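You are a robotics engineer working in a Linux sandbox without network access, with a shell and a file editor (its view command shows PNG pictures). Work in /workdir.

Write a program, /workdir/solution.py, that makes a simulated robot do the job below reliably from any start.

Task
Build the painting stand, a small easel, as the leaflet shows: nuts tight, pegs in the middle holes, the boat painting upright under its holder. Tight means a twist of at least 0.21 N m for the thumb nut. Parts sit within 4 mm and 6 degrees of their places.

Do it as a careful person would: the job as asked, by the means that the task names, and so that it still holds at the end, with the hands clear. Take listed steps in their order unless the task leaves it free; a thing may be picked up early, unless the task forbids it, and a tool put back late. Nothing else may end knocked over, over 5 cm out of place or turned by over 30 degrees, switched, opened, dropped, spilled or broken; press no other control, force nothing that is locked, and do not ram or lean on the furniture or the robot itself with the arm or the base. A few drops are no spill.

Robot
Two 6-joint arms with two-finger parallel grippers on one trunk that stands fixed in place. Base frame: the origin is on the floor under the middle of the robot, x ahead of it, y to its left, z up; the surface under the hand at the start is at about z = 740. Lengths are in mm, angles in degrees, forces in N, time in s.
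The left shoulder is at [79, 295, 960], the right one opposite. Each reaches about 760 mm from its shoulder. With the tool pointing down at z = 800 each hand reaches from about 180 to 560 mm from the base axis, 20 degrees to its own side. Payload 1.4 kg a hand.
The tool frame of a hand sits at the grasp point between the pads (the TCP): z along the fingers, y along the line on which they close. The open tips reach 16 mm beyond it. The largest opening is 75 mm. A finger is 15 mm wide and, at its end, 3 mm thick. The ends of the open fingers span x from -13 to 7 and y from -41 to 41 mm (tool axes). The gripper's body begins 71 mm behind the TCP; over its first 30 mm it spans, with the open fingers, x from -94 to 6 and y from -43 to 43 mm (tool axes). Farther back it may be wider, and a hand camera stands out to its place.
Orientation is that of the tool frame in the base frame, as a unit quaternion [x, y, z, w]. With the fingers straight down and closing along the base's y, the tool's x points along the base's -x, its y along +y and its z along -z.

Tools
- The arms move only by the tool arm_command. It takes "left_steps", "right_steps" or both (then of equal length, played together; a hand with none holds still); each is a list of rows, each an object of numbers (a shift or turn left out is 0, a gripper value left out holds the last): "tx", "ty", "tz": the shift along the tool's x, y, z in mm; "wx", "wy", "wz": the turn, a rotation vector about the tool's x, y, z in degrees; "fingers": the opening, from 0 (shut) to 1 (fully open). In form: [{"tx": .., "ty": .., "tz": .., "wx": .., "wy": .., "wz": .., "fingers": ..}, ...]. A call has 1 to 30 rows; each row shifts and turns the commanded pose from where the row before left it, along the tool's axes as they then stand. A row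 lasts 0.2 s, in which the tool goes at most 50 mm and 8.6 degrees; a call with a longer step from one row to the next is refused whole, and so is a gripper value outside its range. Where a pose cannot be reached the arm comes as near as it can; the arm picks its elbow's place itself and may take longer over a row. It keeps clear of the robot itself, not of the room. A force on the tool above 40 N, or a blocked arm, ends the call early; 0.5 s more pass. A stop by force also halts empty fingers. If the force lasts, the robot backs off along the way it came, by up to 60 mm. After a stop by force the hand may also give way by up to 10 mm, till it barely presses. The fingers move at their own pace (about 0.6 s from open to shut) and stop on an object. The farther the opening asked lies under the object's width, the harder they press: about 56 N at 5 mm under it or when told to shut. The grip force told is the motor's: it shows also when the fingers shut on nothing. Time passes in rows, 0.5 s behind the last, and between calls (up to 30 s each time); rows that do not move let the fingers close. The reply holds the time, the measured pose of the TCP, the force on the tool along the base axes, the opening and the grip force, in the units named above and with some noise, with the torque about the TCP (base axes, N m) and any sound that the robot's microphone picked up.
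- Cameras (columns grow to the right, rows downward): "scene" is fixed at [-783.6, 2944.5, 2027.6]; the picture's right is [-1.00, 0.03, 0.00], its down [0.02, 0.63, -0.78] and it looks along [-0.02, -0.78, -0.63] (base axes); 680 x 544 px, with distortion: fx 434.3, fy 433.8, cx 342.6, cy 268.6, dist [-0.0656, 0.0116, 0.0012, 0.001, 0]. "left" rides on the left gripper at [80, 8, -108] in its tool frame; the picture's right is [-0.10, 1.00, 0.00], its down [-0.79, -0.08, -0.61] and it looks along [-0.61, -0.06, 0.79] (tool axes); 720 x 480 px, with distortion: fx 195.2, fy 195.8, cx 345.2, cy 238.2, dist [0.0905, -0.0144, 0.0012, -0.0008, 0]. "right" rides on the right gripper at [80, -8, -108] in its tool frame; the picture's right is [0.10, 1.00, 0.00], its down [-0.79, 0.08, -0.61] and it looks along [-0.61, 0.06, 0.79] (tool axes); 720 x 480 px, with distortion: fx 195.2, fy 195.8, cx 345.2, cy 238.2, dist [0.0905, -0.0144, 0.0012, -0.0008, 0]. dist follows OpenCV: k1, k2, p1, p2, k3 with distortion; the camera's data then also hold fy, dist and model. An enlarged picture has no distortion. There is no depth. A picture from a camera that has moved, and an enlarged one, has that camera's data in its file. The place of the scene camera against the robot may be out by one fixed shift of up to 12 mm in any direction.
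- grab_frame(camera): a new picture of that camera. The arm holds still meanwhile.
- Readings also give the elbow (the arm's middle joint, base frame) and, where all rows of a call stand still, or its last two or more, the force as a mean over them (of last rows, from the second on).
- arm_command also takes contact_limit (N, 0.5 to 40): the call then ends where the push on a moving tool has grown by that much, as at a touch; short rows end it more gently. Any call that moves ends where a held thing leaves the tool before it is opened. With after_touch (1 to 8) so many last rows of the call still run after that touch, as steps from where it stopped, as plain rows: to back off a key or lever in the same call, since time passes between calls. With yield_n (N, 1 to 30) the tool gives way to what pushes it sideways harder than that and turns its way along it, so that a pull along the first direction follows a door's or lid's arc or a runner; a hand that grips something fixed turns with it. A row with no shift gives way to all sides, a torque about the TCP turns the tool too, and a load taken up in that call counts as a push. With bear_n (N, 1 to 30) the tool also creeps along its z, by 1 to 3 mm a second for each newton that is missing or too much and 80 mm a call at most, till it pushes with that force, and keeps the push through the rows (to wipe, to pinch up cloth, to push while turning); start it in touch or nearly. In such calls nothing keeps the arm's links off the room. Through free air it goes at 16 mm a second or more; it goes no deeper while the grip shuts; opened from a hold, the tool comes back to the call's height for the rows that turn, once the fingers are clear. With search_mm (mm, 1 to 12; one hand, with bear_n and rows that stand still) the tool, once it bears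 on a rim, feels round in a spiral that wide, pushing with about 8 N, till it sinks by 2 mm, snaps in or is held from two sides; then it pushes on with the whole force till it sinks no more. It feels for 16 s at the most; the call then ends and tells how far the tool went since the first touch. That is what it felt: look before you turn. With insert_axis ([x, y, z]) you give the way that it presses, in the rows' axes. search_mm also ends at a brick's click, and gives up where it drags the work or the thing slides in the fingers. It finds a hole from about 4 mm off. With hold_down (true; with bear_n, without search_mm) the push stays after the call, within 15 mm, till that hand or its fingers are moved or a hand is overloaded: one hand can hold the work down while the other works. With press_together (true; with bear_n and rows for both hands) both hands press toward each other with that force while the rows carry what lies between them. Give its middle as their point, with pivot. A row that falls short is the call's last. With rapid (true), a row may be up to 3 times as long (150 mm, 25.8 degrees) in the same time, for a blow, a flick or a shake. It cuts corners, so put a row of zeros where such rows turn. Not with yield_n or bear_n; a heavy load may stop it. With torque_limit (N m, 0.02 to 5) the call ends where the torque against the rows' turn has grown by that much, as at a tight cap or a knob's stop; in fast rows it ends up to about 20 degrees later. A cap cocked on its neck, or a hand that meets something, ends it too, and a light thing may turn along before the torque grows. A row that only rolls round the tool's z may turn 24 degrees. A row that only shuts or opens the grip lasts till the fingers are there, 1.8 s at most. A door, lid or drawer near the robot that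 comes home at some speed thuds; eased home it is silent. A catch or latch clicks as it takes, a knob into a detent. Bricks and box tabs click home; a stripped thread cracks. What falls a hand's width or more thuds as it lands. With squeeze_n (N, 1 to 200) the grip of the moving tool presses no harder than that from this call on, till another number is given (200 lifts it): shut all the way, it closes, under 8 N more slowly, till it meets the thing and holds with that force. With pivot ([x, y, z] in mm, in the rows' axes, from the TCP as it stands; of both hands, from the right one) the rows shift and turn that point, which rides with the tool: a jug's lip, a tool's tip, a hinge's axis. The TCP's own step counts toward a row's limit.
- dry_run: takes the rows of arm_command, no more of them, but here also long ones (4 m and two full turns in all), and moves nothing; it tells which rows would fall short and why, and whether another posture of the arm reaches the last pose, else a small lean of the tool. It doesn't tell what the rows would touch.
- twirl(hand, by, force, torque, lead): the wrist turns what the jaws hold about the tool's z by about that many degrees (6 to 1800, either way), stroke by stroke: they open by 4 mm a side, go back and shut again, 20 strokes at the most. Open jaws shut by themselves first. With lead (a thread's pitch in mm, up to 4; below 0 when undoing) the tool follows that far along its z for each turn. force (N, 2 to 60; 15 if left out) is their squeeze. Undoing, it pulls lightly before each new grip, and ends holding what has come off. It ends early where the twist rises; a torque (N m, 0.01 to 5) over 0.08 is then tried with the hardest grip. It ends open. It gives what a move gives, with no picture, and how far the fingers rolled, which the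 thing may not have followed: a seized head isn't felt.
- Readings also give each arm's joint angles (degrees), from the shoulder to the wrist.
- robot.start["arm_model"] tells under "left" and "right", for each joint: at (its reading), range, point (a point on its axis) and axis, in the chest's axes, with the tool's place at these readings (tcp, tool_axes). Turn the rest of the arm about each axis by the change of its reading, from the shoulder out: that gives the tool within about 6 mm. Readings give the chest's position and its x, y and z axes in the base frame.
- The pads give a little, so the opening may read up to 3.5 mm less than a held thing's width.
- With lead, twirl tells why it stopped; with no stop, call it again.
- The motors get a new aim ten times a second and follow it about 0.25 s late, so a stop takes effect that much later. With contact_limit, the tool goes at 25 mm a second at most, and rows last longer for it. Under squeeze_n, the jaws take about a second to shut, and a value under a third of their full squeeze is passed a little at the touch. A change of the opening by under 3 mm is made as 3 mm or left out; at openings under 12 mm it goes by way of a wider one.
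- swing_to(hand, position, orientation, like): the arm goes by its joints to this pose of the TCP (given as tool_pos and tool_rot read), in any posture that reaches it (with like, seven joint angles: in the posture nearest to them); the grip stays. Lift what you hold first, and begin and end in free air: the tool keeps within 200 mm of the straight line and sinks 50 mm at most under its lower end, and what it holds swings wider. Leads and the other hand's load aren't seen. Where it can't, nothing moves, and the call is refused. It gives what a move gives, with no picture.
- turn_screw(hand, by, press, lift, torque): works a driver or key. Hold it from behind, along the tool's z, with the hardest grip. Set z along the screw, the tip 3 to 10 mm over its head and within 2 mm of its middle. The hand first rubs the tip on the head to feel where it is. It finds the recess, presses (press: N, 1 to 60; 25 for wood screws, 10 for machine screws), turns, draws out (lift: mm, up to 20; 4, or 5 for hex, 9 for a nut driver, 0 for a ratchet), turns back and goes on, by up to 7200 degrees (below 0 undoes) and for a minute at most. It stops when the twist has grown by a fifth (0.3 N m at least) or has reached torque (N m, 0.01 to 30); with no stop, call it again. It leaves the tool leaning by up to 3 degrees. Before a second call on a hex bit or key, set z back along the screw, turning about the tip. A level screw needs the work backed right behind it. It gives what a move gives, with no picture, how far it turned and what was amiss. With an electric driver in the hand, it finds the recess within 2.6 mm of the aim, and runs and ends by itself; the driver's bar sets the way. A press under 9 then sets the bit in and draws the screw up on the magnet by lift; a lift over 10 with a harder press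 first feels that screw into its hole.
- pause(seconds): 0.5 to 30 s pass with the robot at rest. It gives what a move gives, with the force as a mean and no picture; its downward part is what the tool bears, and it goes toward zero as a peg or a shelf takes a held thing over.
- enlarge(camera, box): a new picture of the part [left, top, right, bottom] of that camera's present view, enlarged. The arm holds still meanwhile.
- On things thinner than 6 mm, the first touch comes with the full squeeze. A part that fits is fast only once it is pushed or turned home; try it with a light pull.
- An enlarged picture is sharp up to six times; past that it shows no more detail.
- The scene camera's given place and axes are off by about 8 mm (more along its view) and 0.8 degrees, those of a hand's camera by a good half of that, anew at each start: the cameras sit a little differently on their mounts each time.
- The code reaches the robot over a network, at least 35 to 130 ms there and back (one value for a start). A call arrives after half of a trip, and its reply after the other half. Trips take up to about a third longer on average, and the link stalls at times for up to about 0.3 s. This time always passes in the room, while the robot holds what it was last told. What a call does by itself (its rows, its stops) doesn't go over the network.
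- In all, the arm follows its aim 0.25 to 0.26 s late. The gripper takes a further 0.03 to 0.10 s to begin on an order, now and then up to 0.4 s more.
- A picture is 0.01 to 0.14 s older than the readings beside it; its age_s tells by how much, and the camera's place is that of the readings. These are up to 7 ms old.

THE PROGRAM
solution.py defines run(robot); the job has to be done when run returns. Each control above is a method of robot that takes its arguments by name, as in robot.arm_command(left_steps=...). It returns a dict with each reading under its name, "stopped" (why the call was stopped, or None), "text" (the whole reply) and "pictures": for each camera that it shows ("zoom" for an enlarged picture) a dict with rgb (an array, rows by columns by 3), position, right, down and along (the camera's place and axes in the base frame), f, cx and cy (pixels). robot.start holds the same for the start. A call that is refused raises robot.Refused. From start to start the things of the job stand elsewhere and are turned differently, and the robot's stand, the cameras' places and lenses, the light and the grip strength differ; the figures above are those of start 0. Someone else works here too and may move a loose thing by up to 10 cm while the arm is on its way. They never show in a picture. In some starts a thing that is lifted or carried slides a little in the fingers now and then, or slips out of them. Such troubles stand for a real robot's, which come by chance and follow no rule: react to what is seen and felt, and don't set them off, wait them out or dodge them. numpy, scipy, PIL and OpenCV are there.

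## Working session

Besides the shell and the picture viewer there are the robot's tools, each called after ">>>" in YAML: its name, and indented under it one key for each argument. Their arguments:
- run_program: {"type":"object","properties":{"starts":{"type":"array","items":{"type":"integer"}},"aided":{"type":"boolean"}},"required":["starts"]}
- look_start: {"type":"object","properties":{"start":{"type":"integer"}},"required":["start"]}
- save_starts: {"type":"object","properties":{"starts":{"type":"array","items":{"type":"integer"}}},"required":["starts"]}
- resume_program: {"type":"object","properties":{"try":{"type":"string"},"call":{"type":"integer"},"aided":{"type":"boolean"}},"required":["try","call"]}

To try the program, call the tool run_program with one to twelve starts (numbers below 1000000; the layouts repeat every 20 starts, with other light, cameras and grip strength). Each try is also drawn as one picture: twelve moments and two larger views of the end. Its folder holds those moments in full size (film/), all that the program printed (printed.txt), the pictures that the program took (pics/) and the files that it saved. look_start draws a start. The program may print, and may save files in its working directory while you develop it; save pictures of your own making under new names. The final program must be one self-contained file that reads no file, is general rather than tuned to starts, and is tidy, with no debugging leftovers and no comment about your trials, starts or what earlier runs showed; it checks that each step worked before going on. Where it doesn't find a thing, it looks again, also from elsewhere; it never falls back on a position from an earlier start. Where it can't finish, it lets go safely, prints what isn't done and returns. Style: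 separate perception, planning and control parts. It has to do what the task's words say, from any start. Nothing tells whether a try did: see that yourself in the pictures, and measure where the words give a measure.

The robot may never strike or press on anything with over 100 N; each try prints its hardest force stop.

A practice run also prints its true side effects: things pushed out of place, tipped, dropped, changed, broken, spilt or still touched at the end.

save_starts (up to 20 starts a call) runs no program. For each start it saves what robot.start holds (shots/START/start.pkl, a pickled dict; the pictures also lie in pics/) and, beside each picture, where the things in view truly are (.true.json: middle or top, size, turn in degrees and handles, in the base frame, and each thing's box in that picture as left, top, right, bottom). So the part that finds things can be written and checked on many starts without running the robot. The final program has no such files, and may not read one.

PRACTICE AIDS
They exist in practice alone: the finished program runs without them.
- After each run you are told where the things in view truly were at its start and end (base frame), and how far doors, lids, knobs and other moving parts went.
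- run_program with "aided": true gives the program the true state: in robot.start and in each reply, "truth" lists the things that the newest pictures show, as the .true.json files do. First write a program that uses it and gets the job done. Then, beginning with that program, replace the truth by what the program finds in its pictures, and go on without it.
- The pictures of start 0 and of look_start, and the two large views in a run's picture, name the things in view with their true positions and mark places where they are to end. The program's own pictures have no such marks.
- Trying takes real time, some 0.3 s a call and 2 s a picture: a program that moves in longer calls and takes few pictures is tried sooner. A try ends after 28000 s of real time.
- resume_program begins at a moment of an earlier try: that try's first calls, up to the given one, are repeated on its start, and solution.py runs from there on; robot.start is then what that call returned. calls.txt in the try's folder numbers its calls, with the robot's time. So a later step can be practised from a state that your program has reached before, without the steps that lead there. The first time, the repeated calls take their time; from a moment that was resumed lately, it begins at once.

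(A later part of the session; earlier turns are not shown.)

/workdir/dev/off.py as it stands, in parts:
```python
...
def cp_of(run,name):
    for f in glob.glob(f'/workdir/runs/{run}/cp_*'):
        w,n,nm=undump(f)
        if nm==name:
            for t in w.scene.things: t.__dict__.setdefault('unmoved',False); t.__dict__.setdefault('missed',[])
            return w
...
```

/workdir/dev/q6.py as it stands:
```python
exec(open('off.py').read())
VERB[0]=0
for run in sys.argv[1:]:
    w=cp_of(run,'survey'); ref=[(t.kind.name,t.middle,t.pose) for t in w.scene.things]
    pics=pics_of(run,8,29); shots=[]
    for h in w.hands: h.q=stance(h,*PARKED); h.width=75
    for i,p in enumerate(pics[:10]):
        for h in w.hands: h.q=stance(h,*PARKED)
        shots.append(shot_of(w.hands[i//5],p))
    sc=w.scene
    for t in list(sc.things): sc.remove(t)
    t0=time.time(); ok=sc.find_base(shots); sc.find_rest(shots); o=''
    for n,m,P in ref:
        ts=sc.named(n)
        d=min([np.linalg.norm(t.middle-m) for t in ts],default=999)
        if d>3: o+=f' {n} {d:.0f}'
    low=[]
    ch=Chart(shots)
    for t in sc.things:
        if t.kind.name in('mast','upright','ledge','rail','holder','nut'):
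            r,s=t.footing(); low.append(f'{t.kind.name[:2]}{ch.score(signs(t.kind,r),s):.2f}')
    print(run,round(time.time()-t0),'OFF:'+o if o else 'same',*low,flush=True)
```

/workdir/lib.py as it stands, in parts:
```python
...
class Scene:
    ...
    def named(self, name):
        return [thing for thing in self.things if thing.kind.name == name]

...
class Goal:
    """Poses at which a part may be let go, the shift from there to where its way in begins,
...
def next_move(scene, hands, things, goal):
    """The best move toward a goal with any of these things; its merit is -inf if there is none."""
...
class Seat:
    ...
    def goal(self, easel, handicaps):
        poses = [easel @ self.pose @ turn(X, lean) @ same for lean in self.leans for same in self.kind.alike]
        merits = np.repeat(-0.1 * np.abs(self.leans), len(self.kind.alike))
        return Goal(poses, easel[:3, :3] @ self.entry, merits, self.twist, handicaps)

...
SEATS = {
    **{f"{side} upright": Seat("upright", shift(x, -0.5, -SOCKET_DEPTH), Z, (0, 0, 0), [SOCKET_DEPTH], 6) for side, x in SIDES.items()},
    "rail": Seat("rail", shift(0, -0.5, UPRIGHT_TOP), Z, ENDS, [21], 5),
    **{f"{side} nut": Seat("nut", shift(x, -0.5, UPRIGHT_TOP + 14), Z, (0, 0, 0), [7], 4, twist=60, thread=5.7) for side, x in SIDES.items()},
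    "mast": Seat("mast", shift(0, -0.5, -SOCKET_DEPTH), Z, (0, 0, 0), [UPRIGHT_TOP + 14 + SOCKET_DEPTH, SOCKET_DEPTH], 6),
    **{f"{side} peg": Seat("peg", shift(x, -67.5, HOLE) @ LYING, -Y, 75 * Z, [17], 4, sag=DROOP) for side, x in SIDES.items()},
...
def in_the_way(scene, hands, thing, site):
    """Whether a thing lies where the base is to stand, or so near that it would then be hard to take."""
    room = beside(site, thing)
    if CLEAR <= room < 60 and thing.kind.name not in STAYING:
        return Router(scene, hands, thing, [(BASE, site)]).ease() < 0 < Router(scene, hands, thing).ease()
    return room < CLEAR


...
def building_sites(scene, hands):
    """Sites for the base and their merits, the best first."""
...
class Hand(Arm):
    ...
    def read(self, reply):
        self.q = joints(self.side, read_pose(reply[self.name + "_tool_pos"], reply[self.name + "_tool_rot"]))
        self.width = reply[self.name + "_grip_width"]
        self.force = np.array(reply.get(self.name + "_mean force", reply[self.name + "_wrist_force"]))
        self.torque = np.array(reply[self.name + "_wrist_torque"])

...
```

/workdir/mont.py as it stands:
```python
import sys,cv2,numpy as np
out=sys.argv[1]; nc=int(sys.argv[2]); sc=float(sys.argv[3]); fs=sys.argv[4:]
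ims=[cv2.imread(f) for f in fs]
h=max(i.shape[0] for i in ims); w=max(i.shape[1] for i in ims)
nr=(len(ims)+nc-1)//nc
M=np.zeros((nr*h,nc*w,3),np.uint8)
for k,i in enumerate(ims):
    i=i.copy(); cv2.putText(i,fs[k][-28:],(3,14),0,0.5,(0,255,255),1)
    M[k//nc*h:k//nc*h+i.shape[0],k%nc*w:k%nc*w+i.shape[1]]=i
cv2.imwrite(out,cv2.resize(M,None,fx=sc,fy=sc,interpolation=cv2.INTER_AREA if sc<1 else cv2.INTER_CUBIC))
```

>>> run_program:
  starts: [104,114,119,112,116,105,100,102]

```text
start 104: the program ran to its end; ended at 1859 s after 970 calls; force stops 0; side effects: none; picture: runs/048_start104/film.png
truly, at the start (base frame, mm): easel base middle [406.0, 44.0, 775.0], turned 98.0 degrees; easel upright middle [278.0, 350.0, 749.0], turned 1.0 degrees; ledge peg middle [298.0, -162.0, 758.0], turned -87.0 degrees; easel upright middle [323.0, 343.0, 749.0], turned 2.0 degrees; ledge peg middle [301.0, -223.0, 758.0], turned -87.0 degrees; easel mast middle [204.0, 387.0, 746.0], turned 3.0 degrees; cross rail middle [375.0, 340.0, 747.0], turned -92.0 degrees; canvas ledge middle [460.0, 343.0, 755.0], turned -93.0 degrees; canvas holder middle [256.0, -371.0, 751.0], turned 89.0 degrees; boat painting middle [498.0, -240.0, 836.0], turned -101.0 degrees; thumb nut middle [218.0, 152.0, 747.0], turned -11.0 degrees; thumb nut middle [401.0, -287.0, 747.0], turned -65.0 degrees; peg rest middle [295.0, -192.0, 749.0], turned -87.0 degrees; slotted rest middle [498.0, -240.0, 755.0], turned -101.0 degrees; leaflet middle [690.0, 331.0, 873.0], turned -81.0 degrees
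truly, at the end (base frame, mm): easel base middle [336.0, 48.0, 775.0], turned -105.0 degrees; easel upright middle [311.0, -48.0, 871.0], turned 75.0 degrees; ledge peg middle [329.0, 153.0, 844.0], turned -100.0 degrees; easel upright middle [362.0, 145.0, 871.0], turned 75.0 degrees; ledge peg middle [278.0, -40.0, 844.0], turned -106.0 degrees; easel mast middle [344.0, 47.0, 920.0], turned -105.0 degrees; cross rail middle [349.0, 45.0, 962.0], turned -105.0 degrees; canvas ledge middle [302.0, 56.0, 857.0], turned -104.0 degrees; canvas holder middle [350.0, 45.0, 1042.0], turned -105.0 degrees; boat painting middle [328.0, 51.0, 950.0], turned -105.0 degrees; thumb nut middle [376.0, 141.0, 976.0], turned 93.0 degrees; thumb nut middle [325.0, -52.0, 976.0], turned -56.0 degrees; peg rest middle [295.0, -191.0, 749.0], turned -87.0 degrees; slotted rest middle [497.0, -240.0, 755.0], turned -101.0 degrees
Trouble: the right hand cannot get clear
BUILT

start 114: the program ran to its end; ended at 2536 s after 1168 calls; force stops 0; side effects: none; picture: runs/048_start114/film.png
truly, at the start (base frame, mm): easel base middle [380.0, -141.0, 775.0], turned -3.0 degrees; easel upright middle [291.0, 152.0, 749.0], turned -2.0 degrees; ledge peg middle [329.0, -347.0, 758.0], turned -124.0 degrees; easel upright middle [338.0, 170.0, 749.0], turned -2.0 degrees; ledge peg middle [296.0, -397.0, 758.0], turned -124.0 degrees; easel mast middle [206.0, 152.0, 746.0], turned -9.0 degrees; cross rail middle [400.0, 177.0, 747.0], turned -93.0 degrees; canvas ledge middle [471.0, 158.0, 755.0], turned 85.0 degrees; canvas holder middle [201.0, -434.0, 751.0], turned -166.0 degrees; boat painting middle [494.0, -432.0, 836.0], turned -98.0 degrees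; thumb nut middle [195.0, -281.0, 747.0], turned -96.0 degrees; thumb nut middle [191.0, -559.0, 747.0], turned 70.0 degrees; peg rest middle [309.0, -369.0, 749.0], turned -124.0 degrees; slotted rest middle [494.0, -432.0, 755.0], turned -98.0 degrees
truly, at the end (base frame, mm): easel base middle [352.0, -120.0, 775.0], turned -83.0 degrees; easel upright middle [339.0, -20.0, 871.0], turned 98.0 degrees; ledge peg middle [306.0, -25.0, 844.0], turned -69.0 degrees; easel upright middle [364.0, -219.0, 871.0], turned 97.0 degrees; ledge peg middle [331.0, -222.0, 844.0], turned -97.0 degrees; easel mast middle [358.0, -119.0, 921.0], turned -83.0 degrees; cross rail middle [364.0, -118.0, 962.0], turned -83.0 degrees; canvas ledge middle [317.0, -124.0, 857.0], turned -83.0 degrees; canvas holder middle [201.0, -434.0, 751.0], turned -166.0 degrees; boat painting middle [324.0, 276.0, 748.0], turned 60.0 degrees; thumb nut middle [379.0, -217.0, 976.0], turned 149.0 degrees; thumb nut middle [354.0, -18.0, 976.0], turned 107.0 degrees; peg rest middle [308.0, -370.0, 749.0], turned -122.0 degrees; slotted rest middle [494.0, -432.0, 755.0], turned -98.0 degrees
Trouble: the painting is not where it was
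Trouble: the painting is not to be found
Trouble: the painting is not to be found
Trouble: the painting is not to be found
Trouble: the painting is not to be found
Trouble: the painting is not to be found
Trouble: the painting is not to be found
NOT DONE painting

start 119: the program ran to its end; ended at 1883 s after 1027 calls; force stops 0; side effects: none; picture: runs/048_start119/film.png
truly, at the start (base frame, mm): easel base middle [352.0, 45.0, 775.0], turned -175.0 degrees; easel upright middle [285.0, 331.0, 749.0], turned -3.0 degrees; ledge peg middle [406.0, -136.0, 758.0], turned -98.0 degrees; easel upright middle [339.0, 318.0, 749.0], turned 1.0 degrees; ledge peg middle [397.0, -197.0, 758.0], turned -98.0 degrees; easel mast middle [206.0, 361.0, 746.0], turned 5.0 degrees; cross rail middle [393.0, 340.0, 747.0], turned -86.0 degrees; canvas ledge middle [468.0, 358.0, 755.0], turned 85.0 degrees; canvas holder middle [321.0, -346.0, 751.0], turned 35.0 degrees; boat painting middle [514.0, -240.0, 836.0], turned -128.0 degrees; thumb nut middle [197.0, -152.0, 747.0], turned -93.0 degrees; thumb nut middle [427.0, -404.0, 747.0], turned -77.0 degrees; peg rest middle [397.0, -166.0, 749.0], turned -98.0 degrees; slotted rest middle [514.0, -240.0, 755.0], turned -128.0 degrees; leaflet middle [644.0, 290.0, 873.0], turned -82.0 degrees
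truly, at the end (base frame, mm): easel base middle [322.0, 45.0, 775.0], turned -98.0 degrees; easel upright middle [336.0, 144.0, 871.0], turned 82.0 degrees; ledge peg middle [275.0, -48.0, 844.0], turned -103.0 degrees; easel upright middle [309.0, -54.0, 871.0], turned 82.0 degrees; ledge peg middle [302.0, 150.0, 844.0], turned -111.0 degrees; easel mast middle [330.0, 44.0, 920.0], turned 82.0 degrees; cross rail middle [336.0, 44.0, 962.0], turned -98.0 degrees; canvas ledge middle [288.0, 51.0, 857.0], turned -98.0 degrees; canvas holder middle [337.0, 43.0, 1042.0], turned -98.0 degrees; boat painting middle [314.0, 46.0, 950.0], turned -98.0 degrees; thumb nut middle [351.0, 142.0, 976.0], turned -44.0 degrees; thumb nut middle [323.0, -56.0, 976.0], turned -119.0 degrees; peg rest middle [396.0, -167.0, 749.0], turned -98.0 degrees; slotted rest middle [510.0, -238.0, 755.0], turned -128.0 degrees; leaflet middle [644.0, 290.0, 873.0], turned -82.0 degrees
BUILT

start 112: the program ran to its end; ended at 2503 s after 1239 calls; force stops 0; side effects: none; picture: runs/048_start112/film.png
truly, at the start (base frame, mm): easel base middle [443.0, -21.0, 775.0], turned -84.0 degrees; easel upright middle [317.0, 293.0, 749.0], turned -3.0 degrees; ledge peg middle [325.0, -260.0, 758.0], turned -89.0 degrees; easel upright middle [408.0, 249.0, 749.0], turned 1.0 degrees; ledge peg middle [326.0, -321.0, 758.0], turned -89.0 degrees; easel mast middle [256.0, 320.0, 746.0], turned 2.0 degrees; cross rail middle [450.0, 275.0, 747.0], turned -90.0 degrees; canvas ledge middle [539.0, 264.0, 755.0], turned -77.0 degrees; canvas holder middle [394.0, -431.0, 751.0], turned -124.0 degrees; boat painting middle [510.0, -314.0, 836.0], turned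 -100.0 degrees; thumb nut middle [238.0, 32.0, 747.0], turned -66.0 degrees; thumb nut middle [274.0, -196.0, 747.0], turned 39.0 degrees; peg rest middle [321.0, -291.0, 749.0], turned -89.0 degrees; slotted rest middle [510.0, -314.0, 755.0], turned -100.0 degrees
truly, at the end (base frame, mm): easel base middle [395.0, -19.0, 775.0], turned -77.0 degrees; easel upright middle [373.0, 79.0, 871.0], turned 103.0 degrees; ledge peg middle [340.0, 71.0, 844.0], turned -84.0 degrees; easel upright middle [417.0, -116.0, 871.0], turned 103.0 degrees; ledge peg middle [383.0, -124.0, 844.0], turned -84.0 degrees; easel mast middle [403.0, -17.0, 920.0], turned 102.0 degrees; cross rail middle [408.0, -16.0, 962.0], turned -78.0 degrees; canvas ledge middle [360.0, -27.0, 857.0], turned -77.0 degrees; canvas holder middle [394.0, -431.0, 751.0], turned -124.0 degrees; boat painting middle [250.0, 222.0, 748.0], turned -89.0 degrees; thumb nut middle [432.0, -113.0, 976.0], turned -156.0 degrees; thumb nut middle [388.0, 82.0, 976.0], turned 108.0 degrees; peg rest middle [321.0, -291.0, 749.0], turned -88.0 degrees; slotted rest middle [509.0, -314.0, 755.0], turned -101.0 degrees
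Trouble: the nut is not where it was
Trouble: the painting is not where it was
Trouble: the painting is not to be found
Trouble: the painting is not to be found
Trouble: the painting is not to be found
Trouble: the painting is not to be found
Trouble: the painting is not to be found
Trouble: the painting is not to be found
NOT DONE painting

start 116: the program ran to its end; ended at 1798 s after 1003 calls; force stops 0; side effects: none; picture: runs/048_start116/film.png
truly, at the start (base frame, mm): easel base middle [521.0, 18.0, 775.0], turned 98.0 degrees; easel upright middle [293.0, 393.0, 749.0], turned -3.0 degrees; ledge peg middle [322.0, -169.0, 758.0], turned -76.0 degrees; easel upright middle [352.0, 384.0, 749.0], turned 0.0 degrees; ledge peg middle [337.0, -228.0, 758.0], turned -76.0 degrees; easel mast middle [202.0, 425.0, 746.0], turned 8.0 degrees; cross rail middle [333.0, 27.0, 747.0], turned -100.0 degrees; canvas ledge middle [435.0, 386.0, 755.0], turned -76.0 degrees; canvas holder middle [205.0, -350.0, 751.0], turned -82.0 degrees; boat painting middle [485.0, -233.0, 836.0], turned -106.0 degrees; thumb nut middle [214.0, 37.0, 747.0], turned -164.0 degrees; thumb nut middle [288.0, -391.0, 747.0], turned 102.0 degrees; peg rest middle [325.0, -200.0, 749.0], turned -76.0 degrees; slotted rest middle [485.0, -233.0, 755.0], turned -106.0 degrees
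truly, at the end (base frame, mm): easel base middle [368.0, 50.0, 775.0], turned -103.0 degrees; easel upright middle [390.0, 148.0, 871.0], turned 77.0 degrees; ledge peg middle [312.0, -40.0, 844.0], turned -109.0 degrees; easel upright middle [345.0, -47.0, 871.0], turned 77.0 degrees; ledge peg middle [357.0, 156.0, 844.0], turned -116.0 degrees; easel mast middle [375.0, 49.0, 920.0], turned 77.0 degrees; cross rail middle [380.0, 48.0, 962.0], turned -103.0 degrees; canvas ledge middle [334.0, 58.0, 857.0], turned -103.0 degrees; canvas holder middle [381.0, 48.0, 1042.0], turned -103.0 degrees; boat painting middle [359.0, 53.0, 950.0], turned -104.0 degrees; thumb nut middle [405.0, 144.0, 976.0], turned 91.0 degrees; thumb nut middle [360.0, -50.0, 976.0], turned 90.0 degrees; peg rest middle [324.0, -198.0, 749.0], turned -77.0 degrees; slotted rest middle [483.0, -233.0, 755.0], turned -106.0 degrees; figure thigh middle [350.0, -780.0, 777.0], turned -90.0 degrees
Trouble: the mast is not where it was
BUILT

start 105: the program did not end by itself; ended at 55 s after 30 calls; force stops 0; side effects: none; picture: runs/048_start105/film.png
truly, at the start (base frame, mm): easel base middle [450.0, 92.0, 775.0], turned 89.0 degrees; easel upright middle [340.0, 406.0, 749.0], turned -4.0 degrees; ledge peg middle [414.0, -82.0, 758.0], turned -109.0 degrees; easel upright middle [408.0, 398.0, 749.0], turned 1.0 degrees; ledge peg middle [394.0, -140.0, 758.0], turned -109.0 degrees; easel mast middle [255.0, 369.0, 746.0], turned -8.0 degrees; cross rail middle [449.0, 398.0, 747.0], turned -90.0 degrees; canvas ledge middle [506.0, 411.0, 755.0], turned -88.0 degrees; canvas holder middle [463.0, -238.0, 751.0], turned 114.0 degrees; boat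 painting middle [639.0, -92.0, 836.0], turned -88.0 degrees; thumb nut middle [256.0, -282.0, 747.0], turned 136.0 degrees; peg rest middle [400.0, -109.0, 749.0], turned -109.0 degrees; leaflet middle [723.0, 418.0, 873.0], turned -78.0 degrees
truly, at the end (base frame, mm): easel base middle [450.0, 92.0, 775.0], turned 89.0 degrees; easel upright middle [340.0, 406.0, 749.0], turned -4.0 degrees; ledge peg middle [414.0, -82.0, 758.0], turned -109.0 degrees; easel upright middle [408.0, 398.0, 749.0], turned 1.0 degrees; ledge peg middle [394.0, -140.0, 758.0], turned -109.0 degrees; easel mast middle [255.0, 369.0, 746.0], turned -8.0 degrees; cross rail middle [449.0, 398.0, 747.0], turned -90.0 degrees; canvas ledge middle [506.0, 411.0, 755.0], turned -88.0 degrees; canvas holder middle [463.0, -238.0, 751.0], turned 114.0 degrees; boat painting middle [639.0, -92.0, 836.0], turned -88.0 degrees; thumb nut middle [668.0, 8.0, 747.0], turned -147.0 degrees; thumb nut middle [256.0, -282.0, 747.0], turned 136.0 degrees; peg rest middle [400.0, -109.0, 749.0], turned -109.0 degrees

start 100: the program ran to its end; ended at 1688 s after 971 calls; force stops 0; side effects: none; picture: runs/048_start100/film.png
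truly, at the start (base frame, mm): easel base middle [449.0, 26.0, 775.0], turned 176.0 degrees; easel upright middle [367.0, 372.0, 749.0], turned -14.0 degrees; ledge peg middle [440.0, -197.0, 758.0], turned -88.0 degrees; easel upright middle [450.0, 296.0, 749.0], turned 4.0 degrees; ledge peg middle [442.0, -258.0, 758.0], turned -88.0 degrees; easel mast middle [298.0, 348.0, 746.0], turned 0.0 degrees; cross rail middle [516.0, 345.0, 747.0], turned -83.0 degrees; canvas ledge middle [589.0, 315.0, 755.0], turned -88.0 degrees; canvas holder middle [311.0, -219.0, 751.0], turned -168.0 degrees; boat painting middle [652.0, -179.0, 836.0], turned -101.0 degrees; thumb nut middle [276.0, -151.0, 747.0], turned -84.0 degrees; thumb nut middle [669.0, -296.0, 747.0], turned -91.0 degrees; peg rest middle [437.0, -228.0, 749.0], turned -88.0 degrees
truly, at the end (base frame, mm): easel base middle [340.0, 31.0, 775.0], turned -99.0 degrees; easel upright middle [325.0, -68.0, 871.0], turned 81.0 degrees; ledge peg middle [321.0, 135.0, 844.0], turned -103.0 degrees; easel upright middle [355.0, 129.0, 871.0], turned 81.0 degrees; ledge peg middle [291.0, -63.0, 844.0], turned -100.0 degrees; easel mast middle [348.0, 29.0, 920.0], turned 81.0 degrees; cross rail middle [353.0, 28.0, 962.0], turned -99.0 degrees; canvas ledge middle [307.0, 36.0, 857.0], turned -99.0 degrees; canvas holder middle [354.0, 28.0, 1042.0], turned -100.0 degrees; boat painting middle [331.0, 33.0, 950.0], turned -98.0 degrees; thumb nut middle [370.0, 127.0, 976.0], turned -67.0 degrees; thumb nut middle [340.0, -70.0, 976.0], turned -101.0 degrees; peg rest middle [437.0, -229.0, 749.0], turned -88.0 degrees
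BUILT

start 102: the program ran to its end; ended at 1890 s after 1119 calls; force stops 0; side effects: none; picture: runs/048_start102/film.png
truly, at the start (base frame, mm): easel base middle [462.0, 46.0, 775.0], turned -179.0 degrees; easel upright middle [394.0, 341.0, 749.0], turned -1.0 degrees; ledge peg middle [526.0, -182.0, 758.0], turned -87.0 degrees; easel upright middle [450.0, 346.0, 749.0], turned -3.0 degrees; ledge peg middle [530.0, -243.0, 758.0], turned -87.0 degrees; easel mast middle [298.0, 368.0, 746.0], turned 4.0 degrees; cross rail middle [502.0, 365.0, 747.0], turned -92.0 degrees; canvas ledge middle [565.0, 344.0, 755.0], turned -93.0 degrees; canvas holder middle [332.0, -215.0, 751.0], turned -122.0 degrees; boat painting middle [656.0, -262.0, 836.0], turned -90.0 degrees; thumb nut middle [675.0, -31.0, 747.0], turned 89.0 degrees; thumb nut middle [394.0, -343.0, 747.0], turned -104.0 degrees; peg rest middle [524.0, -213.0, 749.0], turned -87.0 degrees
truly, at the end (base frame, mm): easel base middle [334.0, 6.0, 775.0], turned -98.0 degrees; easel upright middle [348.0, 106.0, 871.0], turned 82.0 degrees; ledge peg middle [314.0, 111.0, 844.0], turned -103.0 degrees; easel upright middle [320.0, -92.0, 871.0], turned 82.0 degrees; ledge peg middle [286.0, -87.0, 844.0], turned -103.0 degrees; easel mast middle [342.0, 6.0, 920.0], turned 82.0 degrees; cross rail middle [347.0, 5.0, 962.0], turned -98.0 degrees; canvas ledge middle [299.0, 11.0, 857.0], turned -98.0 degrees; canvas holder middle [349.0, 6.0, 1042.0], turned -99.0 degrees; boat painting middle [326.0, 9.0, 950.0], turned -98.0 degrees; thumb nut middle [334.0, -95.0, 976.0], turned 48.0 degrees; thumb nut middle [363.0, 104.0, 976.0], turned -161.0 degrees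; peg rest middle [523.0, -213.0, 749.0], turned -86.0 degrees
Trouble: the ledge is not where it was
BUILT
```

```bash
cd /workdir/runs; ls -la --time-style=full-iso 048_start105 | head -20; cat 048_start105/printed.txt | tail -20; cat 048_start105/log.txt | cut -c1-400; for s in 112 114; do awk '/CP right press/{f=1} f' 048_start$s/log.txt | grep -v '^    \[' | cut -c1-150 | head -14; done; ls -d --time-style=full-iso -l 048*/film.png
```

```text
total 11500
drwxr-xr-x  4 agent agent     4096 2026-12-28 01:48:12.837649053 +0000 .
drwxr-xr-x 99 agent agent     4096 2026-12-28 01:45:51.017642273 +0000 ..
-rw-r--r--  1 agent agent      578 1970-01-01 00:00:00.000000000 +0000 calls.txt
-rw-r--r--  1 agent agent 10511571 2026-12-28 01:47:35.845647284 +0000 cp_55.0_270.0.pkl
drwxr-xr-x  2 agent agent     4096 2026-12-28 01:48:12.545649039 +0000 film
-rw-r--r--  1 agent agent  1085634 1970-01-01 00:00:00.000000000 +0000 film.png
-rw-r--r--  1 agent agent     1425 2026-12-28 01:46:07.993643085 +0000 lead.txt
-rw-r--r--  1 agent agent        0 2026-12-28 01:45:53.141642374 +0000 log.txt
drwxr-xr-x  2 agent agent     4096 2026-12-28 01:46:07.331708220 +0000 pics
-rw-r--r--  1 agent agent        0 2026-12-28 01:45:51.321642287 +0000 printed.txt
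-rw-r--r--  1 agent agent   143729 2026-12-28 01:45:51.021469946 +0000 solution.py
CP right press call=908 t=1549
  s121 r painting 0.82/184 [ 2.2  1.6  2.7  0.4  0.2 -0.1] x5 
[912] take painting right m=13.8 last=False at [ 495. -373.  895.] z=[ 1.  3. -9.] w=16.0 skew=0
  s122 r painting 0.81/135 [ 0.9  1.1  1.  -0.3  0.3 -0.2] x2 
  s123 r painting* 0.76/89 [-0.6  0.4  1.4  0.1  0.4 -0.2] x0 
  width 15.6
  s124 r painting* 0.73/89 [-0.   0.1  1.  -0.1 -0.5 -0.1] x0 
  s125 r painting 0.69/137 [ 2.6  0.8 -0.4 -0.1  0.3  0.3] x1 
  s126 l painting 0.78/207 [-1.6 -0.   0.1  0.7  0.2  0.6] x5 
[936] take painting left m=12.5 last=True at [284. 272. 888.] z=[ 0. -6. -8.] w=16.0 skew=0
  s127 l painting 0.23/200 [ 1.7 -0.5  1.1 -0.5  0.1 -0.3] painting 0.25/139 [-0.1  1.8  2.9 -1.8 -0.6  0.4] x-1 NO
Trouble: the painting is not where it was
  s128 r base 0.52/934 [-0.4  0.3  1.1  0.1  0.2  0.1] x1 
[944] search painting[285. 218. 830.]
CP right press call=877 t=1624
  s122 r painting 0.67/212 [ 1.8 -1.6 -0.   0.4  0.  -0.3] x2 
[879] take painting right m=15.1 last=False at [ 481. -380.  895.] z=[-1. -5. -9.] w=16.0 skew=0
  s123 r painting 0.79/134 [-1.   1.2  0.2 -0.1 -0.4 -0.2] x2 
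  s124 r painting* 0.71/105 [ 1.3 -1.3  0.9 -0.4  0.2 -0.7] x1 
  width 15.4
  s125 r painting* 0.84/145 [-0.8 -0.7  3.7 -0.   1.  -0.7] x5 
  s126 r painting 0.61/196 [ 0.4 -2.5  0.8  0.1 -0.3 -0.7] x1 
  s127 l painting 0.80/155 [-1.   0.7 -0.1 -0.5  0.   1.8] x2 
[904] take painting left m=10.2 last=True at [368. 172. 888.] z=[ 3.  6. -8.] w=16.0 skew=0
  s128 l painting 0.11/136 [ 1.5  2.8 -0.1  0.  -0.2  0.7] painting 0.31/137 [ 2.1  6.3  0.1 -3.   0.8  0.3] x-1 NO
Trouble: the painting is not where it was
  s129 r base 0.58/1160 [0.8 0.2 0.1 0.1 0.3 1.6] x2 
[912] search painting[394. 219. 830.]
-rw-r--r-- 1 agent agent 1217399 1970-01-01 00:00:00.000000000 +0000 048_start100/film.png
-rw-r--r-- 1 agent agent 1254557 1970-01-01 00:00:00.000000000 +0000 048_start102/film.png
-rw-r--r-- 1 agent agent 1219579 1970-01-01 00:00:00.000000000 +0000 048_start104/film.png
-rw-r--r-- 1 agent agent 1085634 1970-01-01 00:00:00.000000000 +0000 048_start105/film.png
-rw-r--r-- 1 agent agent 1423003 1970-01-01 00:00:00.000000000 +0000 048_start112/film.png
-rw-r--r-- 1 agent agent 1298918 1970-01-01 00:00:00.000000000 +0000 048_start114/film.png
-rw-r--r-- 1 agent agent 1276155 1970-01-01 00:00:00.000000000 +0000 048_start116/film.png
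-rw-r--r-- 1 agent agent 1200613 1970-01-01 00:00:00.000000000 +0000 048_start119/film.png
```

```bash
cd /workdir; free -m; cat /sys/fs/cgroup/memory.max /sys/fs/cgroup/memory.peak /sys/fs/cgroup/memory.events 2>/dev/null; dmesg 2>/dev/null | tail -3; python3 mont.py v/a.png 3 0.7 runs/048_start112/s{125,126,127}.jpg runs/048_start114/s{126,127,128}.jpg; cd dev; cat > q9.py <<'E'
exec(open('off.py').read())
import resource
rss=lambda n: print(n,resource.getrusage(0).ru_maxrss//1024,'MB',round(time.process_time()))
rss('start'); w=cp_of('048_start105','survey'); sc=w.scene; rss('load')
S,m=building_sites(sc,w.hands); rss('sites')
print([t.kind.name for t in sc.things if t is not w.easel and in_the_way(sc,w.hands,t,S[0])]); rss('way')
m=next_move(sc,w.hands,[w.easel],Goal(S[0])); rss('move')
for n,seat in SEATS.items():
    m=next_move(sc,w.hands,sc.named(seat.kind.name),seat.goal(S[0],{})); rss(n)
E
OMP_NUM_THREADS=1 python3 q9.py; OMP_NUM_THREADS=1 /usr/bin/time -v python3 q6.py 046_start78 2>&1 | grep -i "maximum res"
```

```text
               total        used        free      shared  buff/cache   available
Mem:            3984         343        3403          13         483        3641
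Swap:              0           0           0
start 106 MB 0
load 106 MB 0
sites 686 MB 3
[]
way 686 MB 5
move 686 MB 5
left upright 686 MB 6
right upright 686 MB 6
rail 686 MB 6
left nut 686 MB 7
right nut 686 MB 7
mast 686 MB 8
left peg 686 MB 8
right peg 686 MB 9
ledge 686 MB 9
painting 686 MB 9
holder 686 MB 11
```

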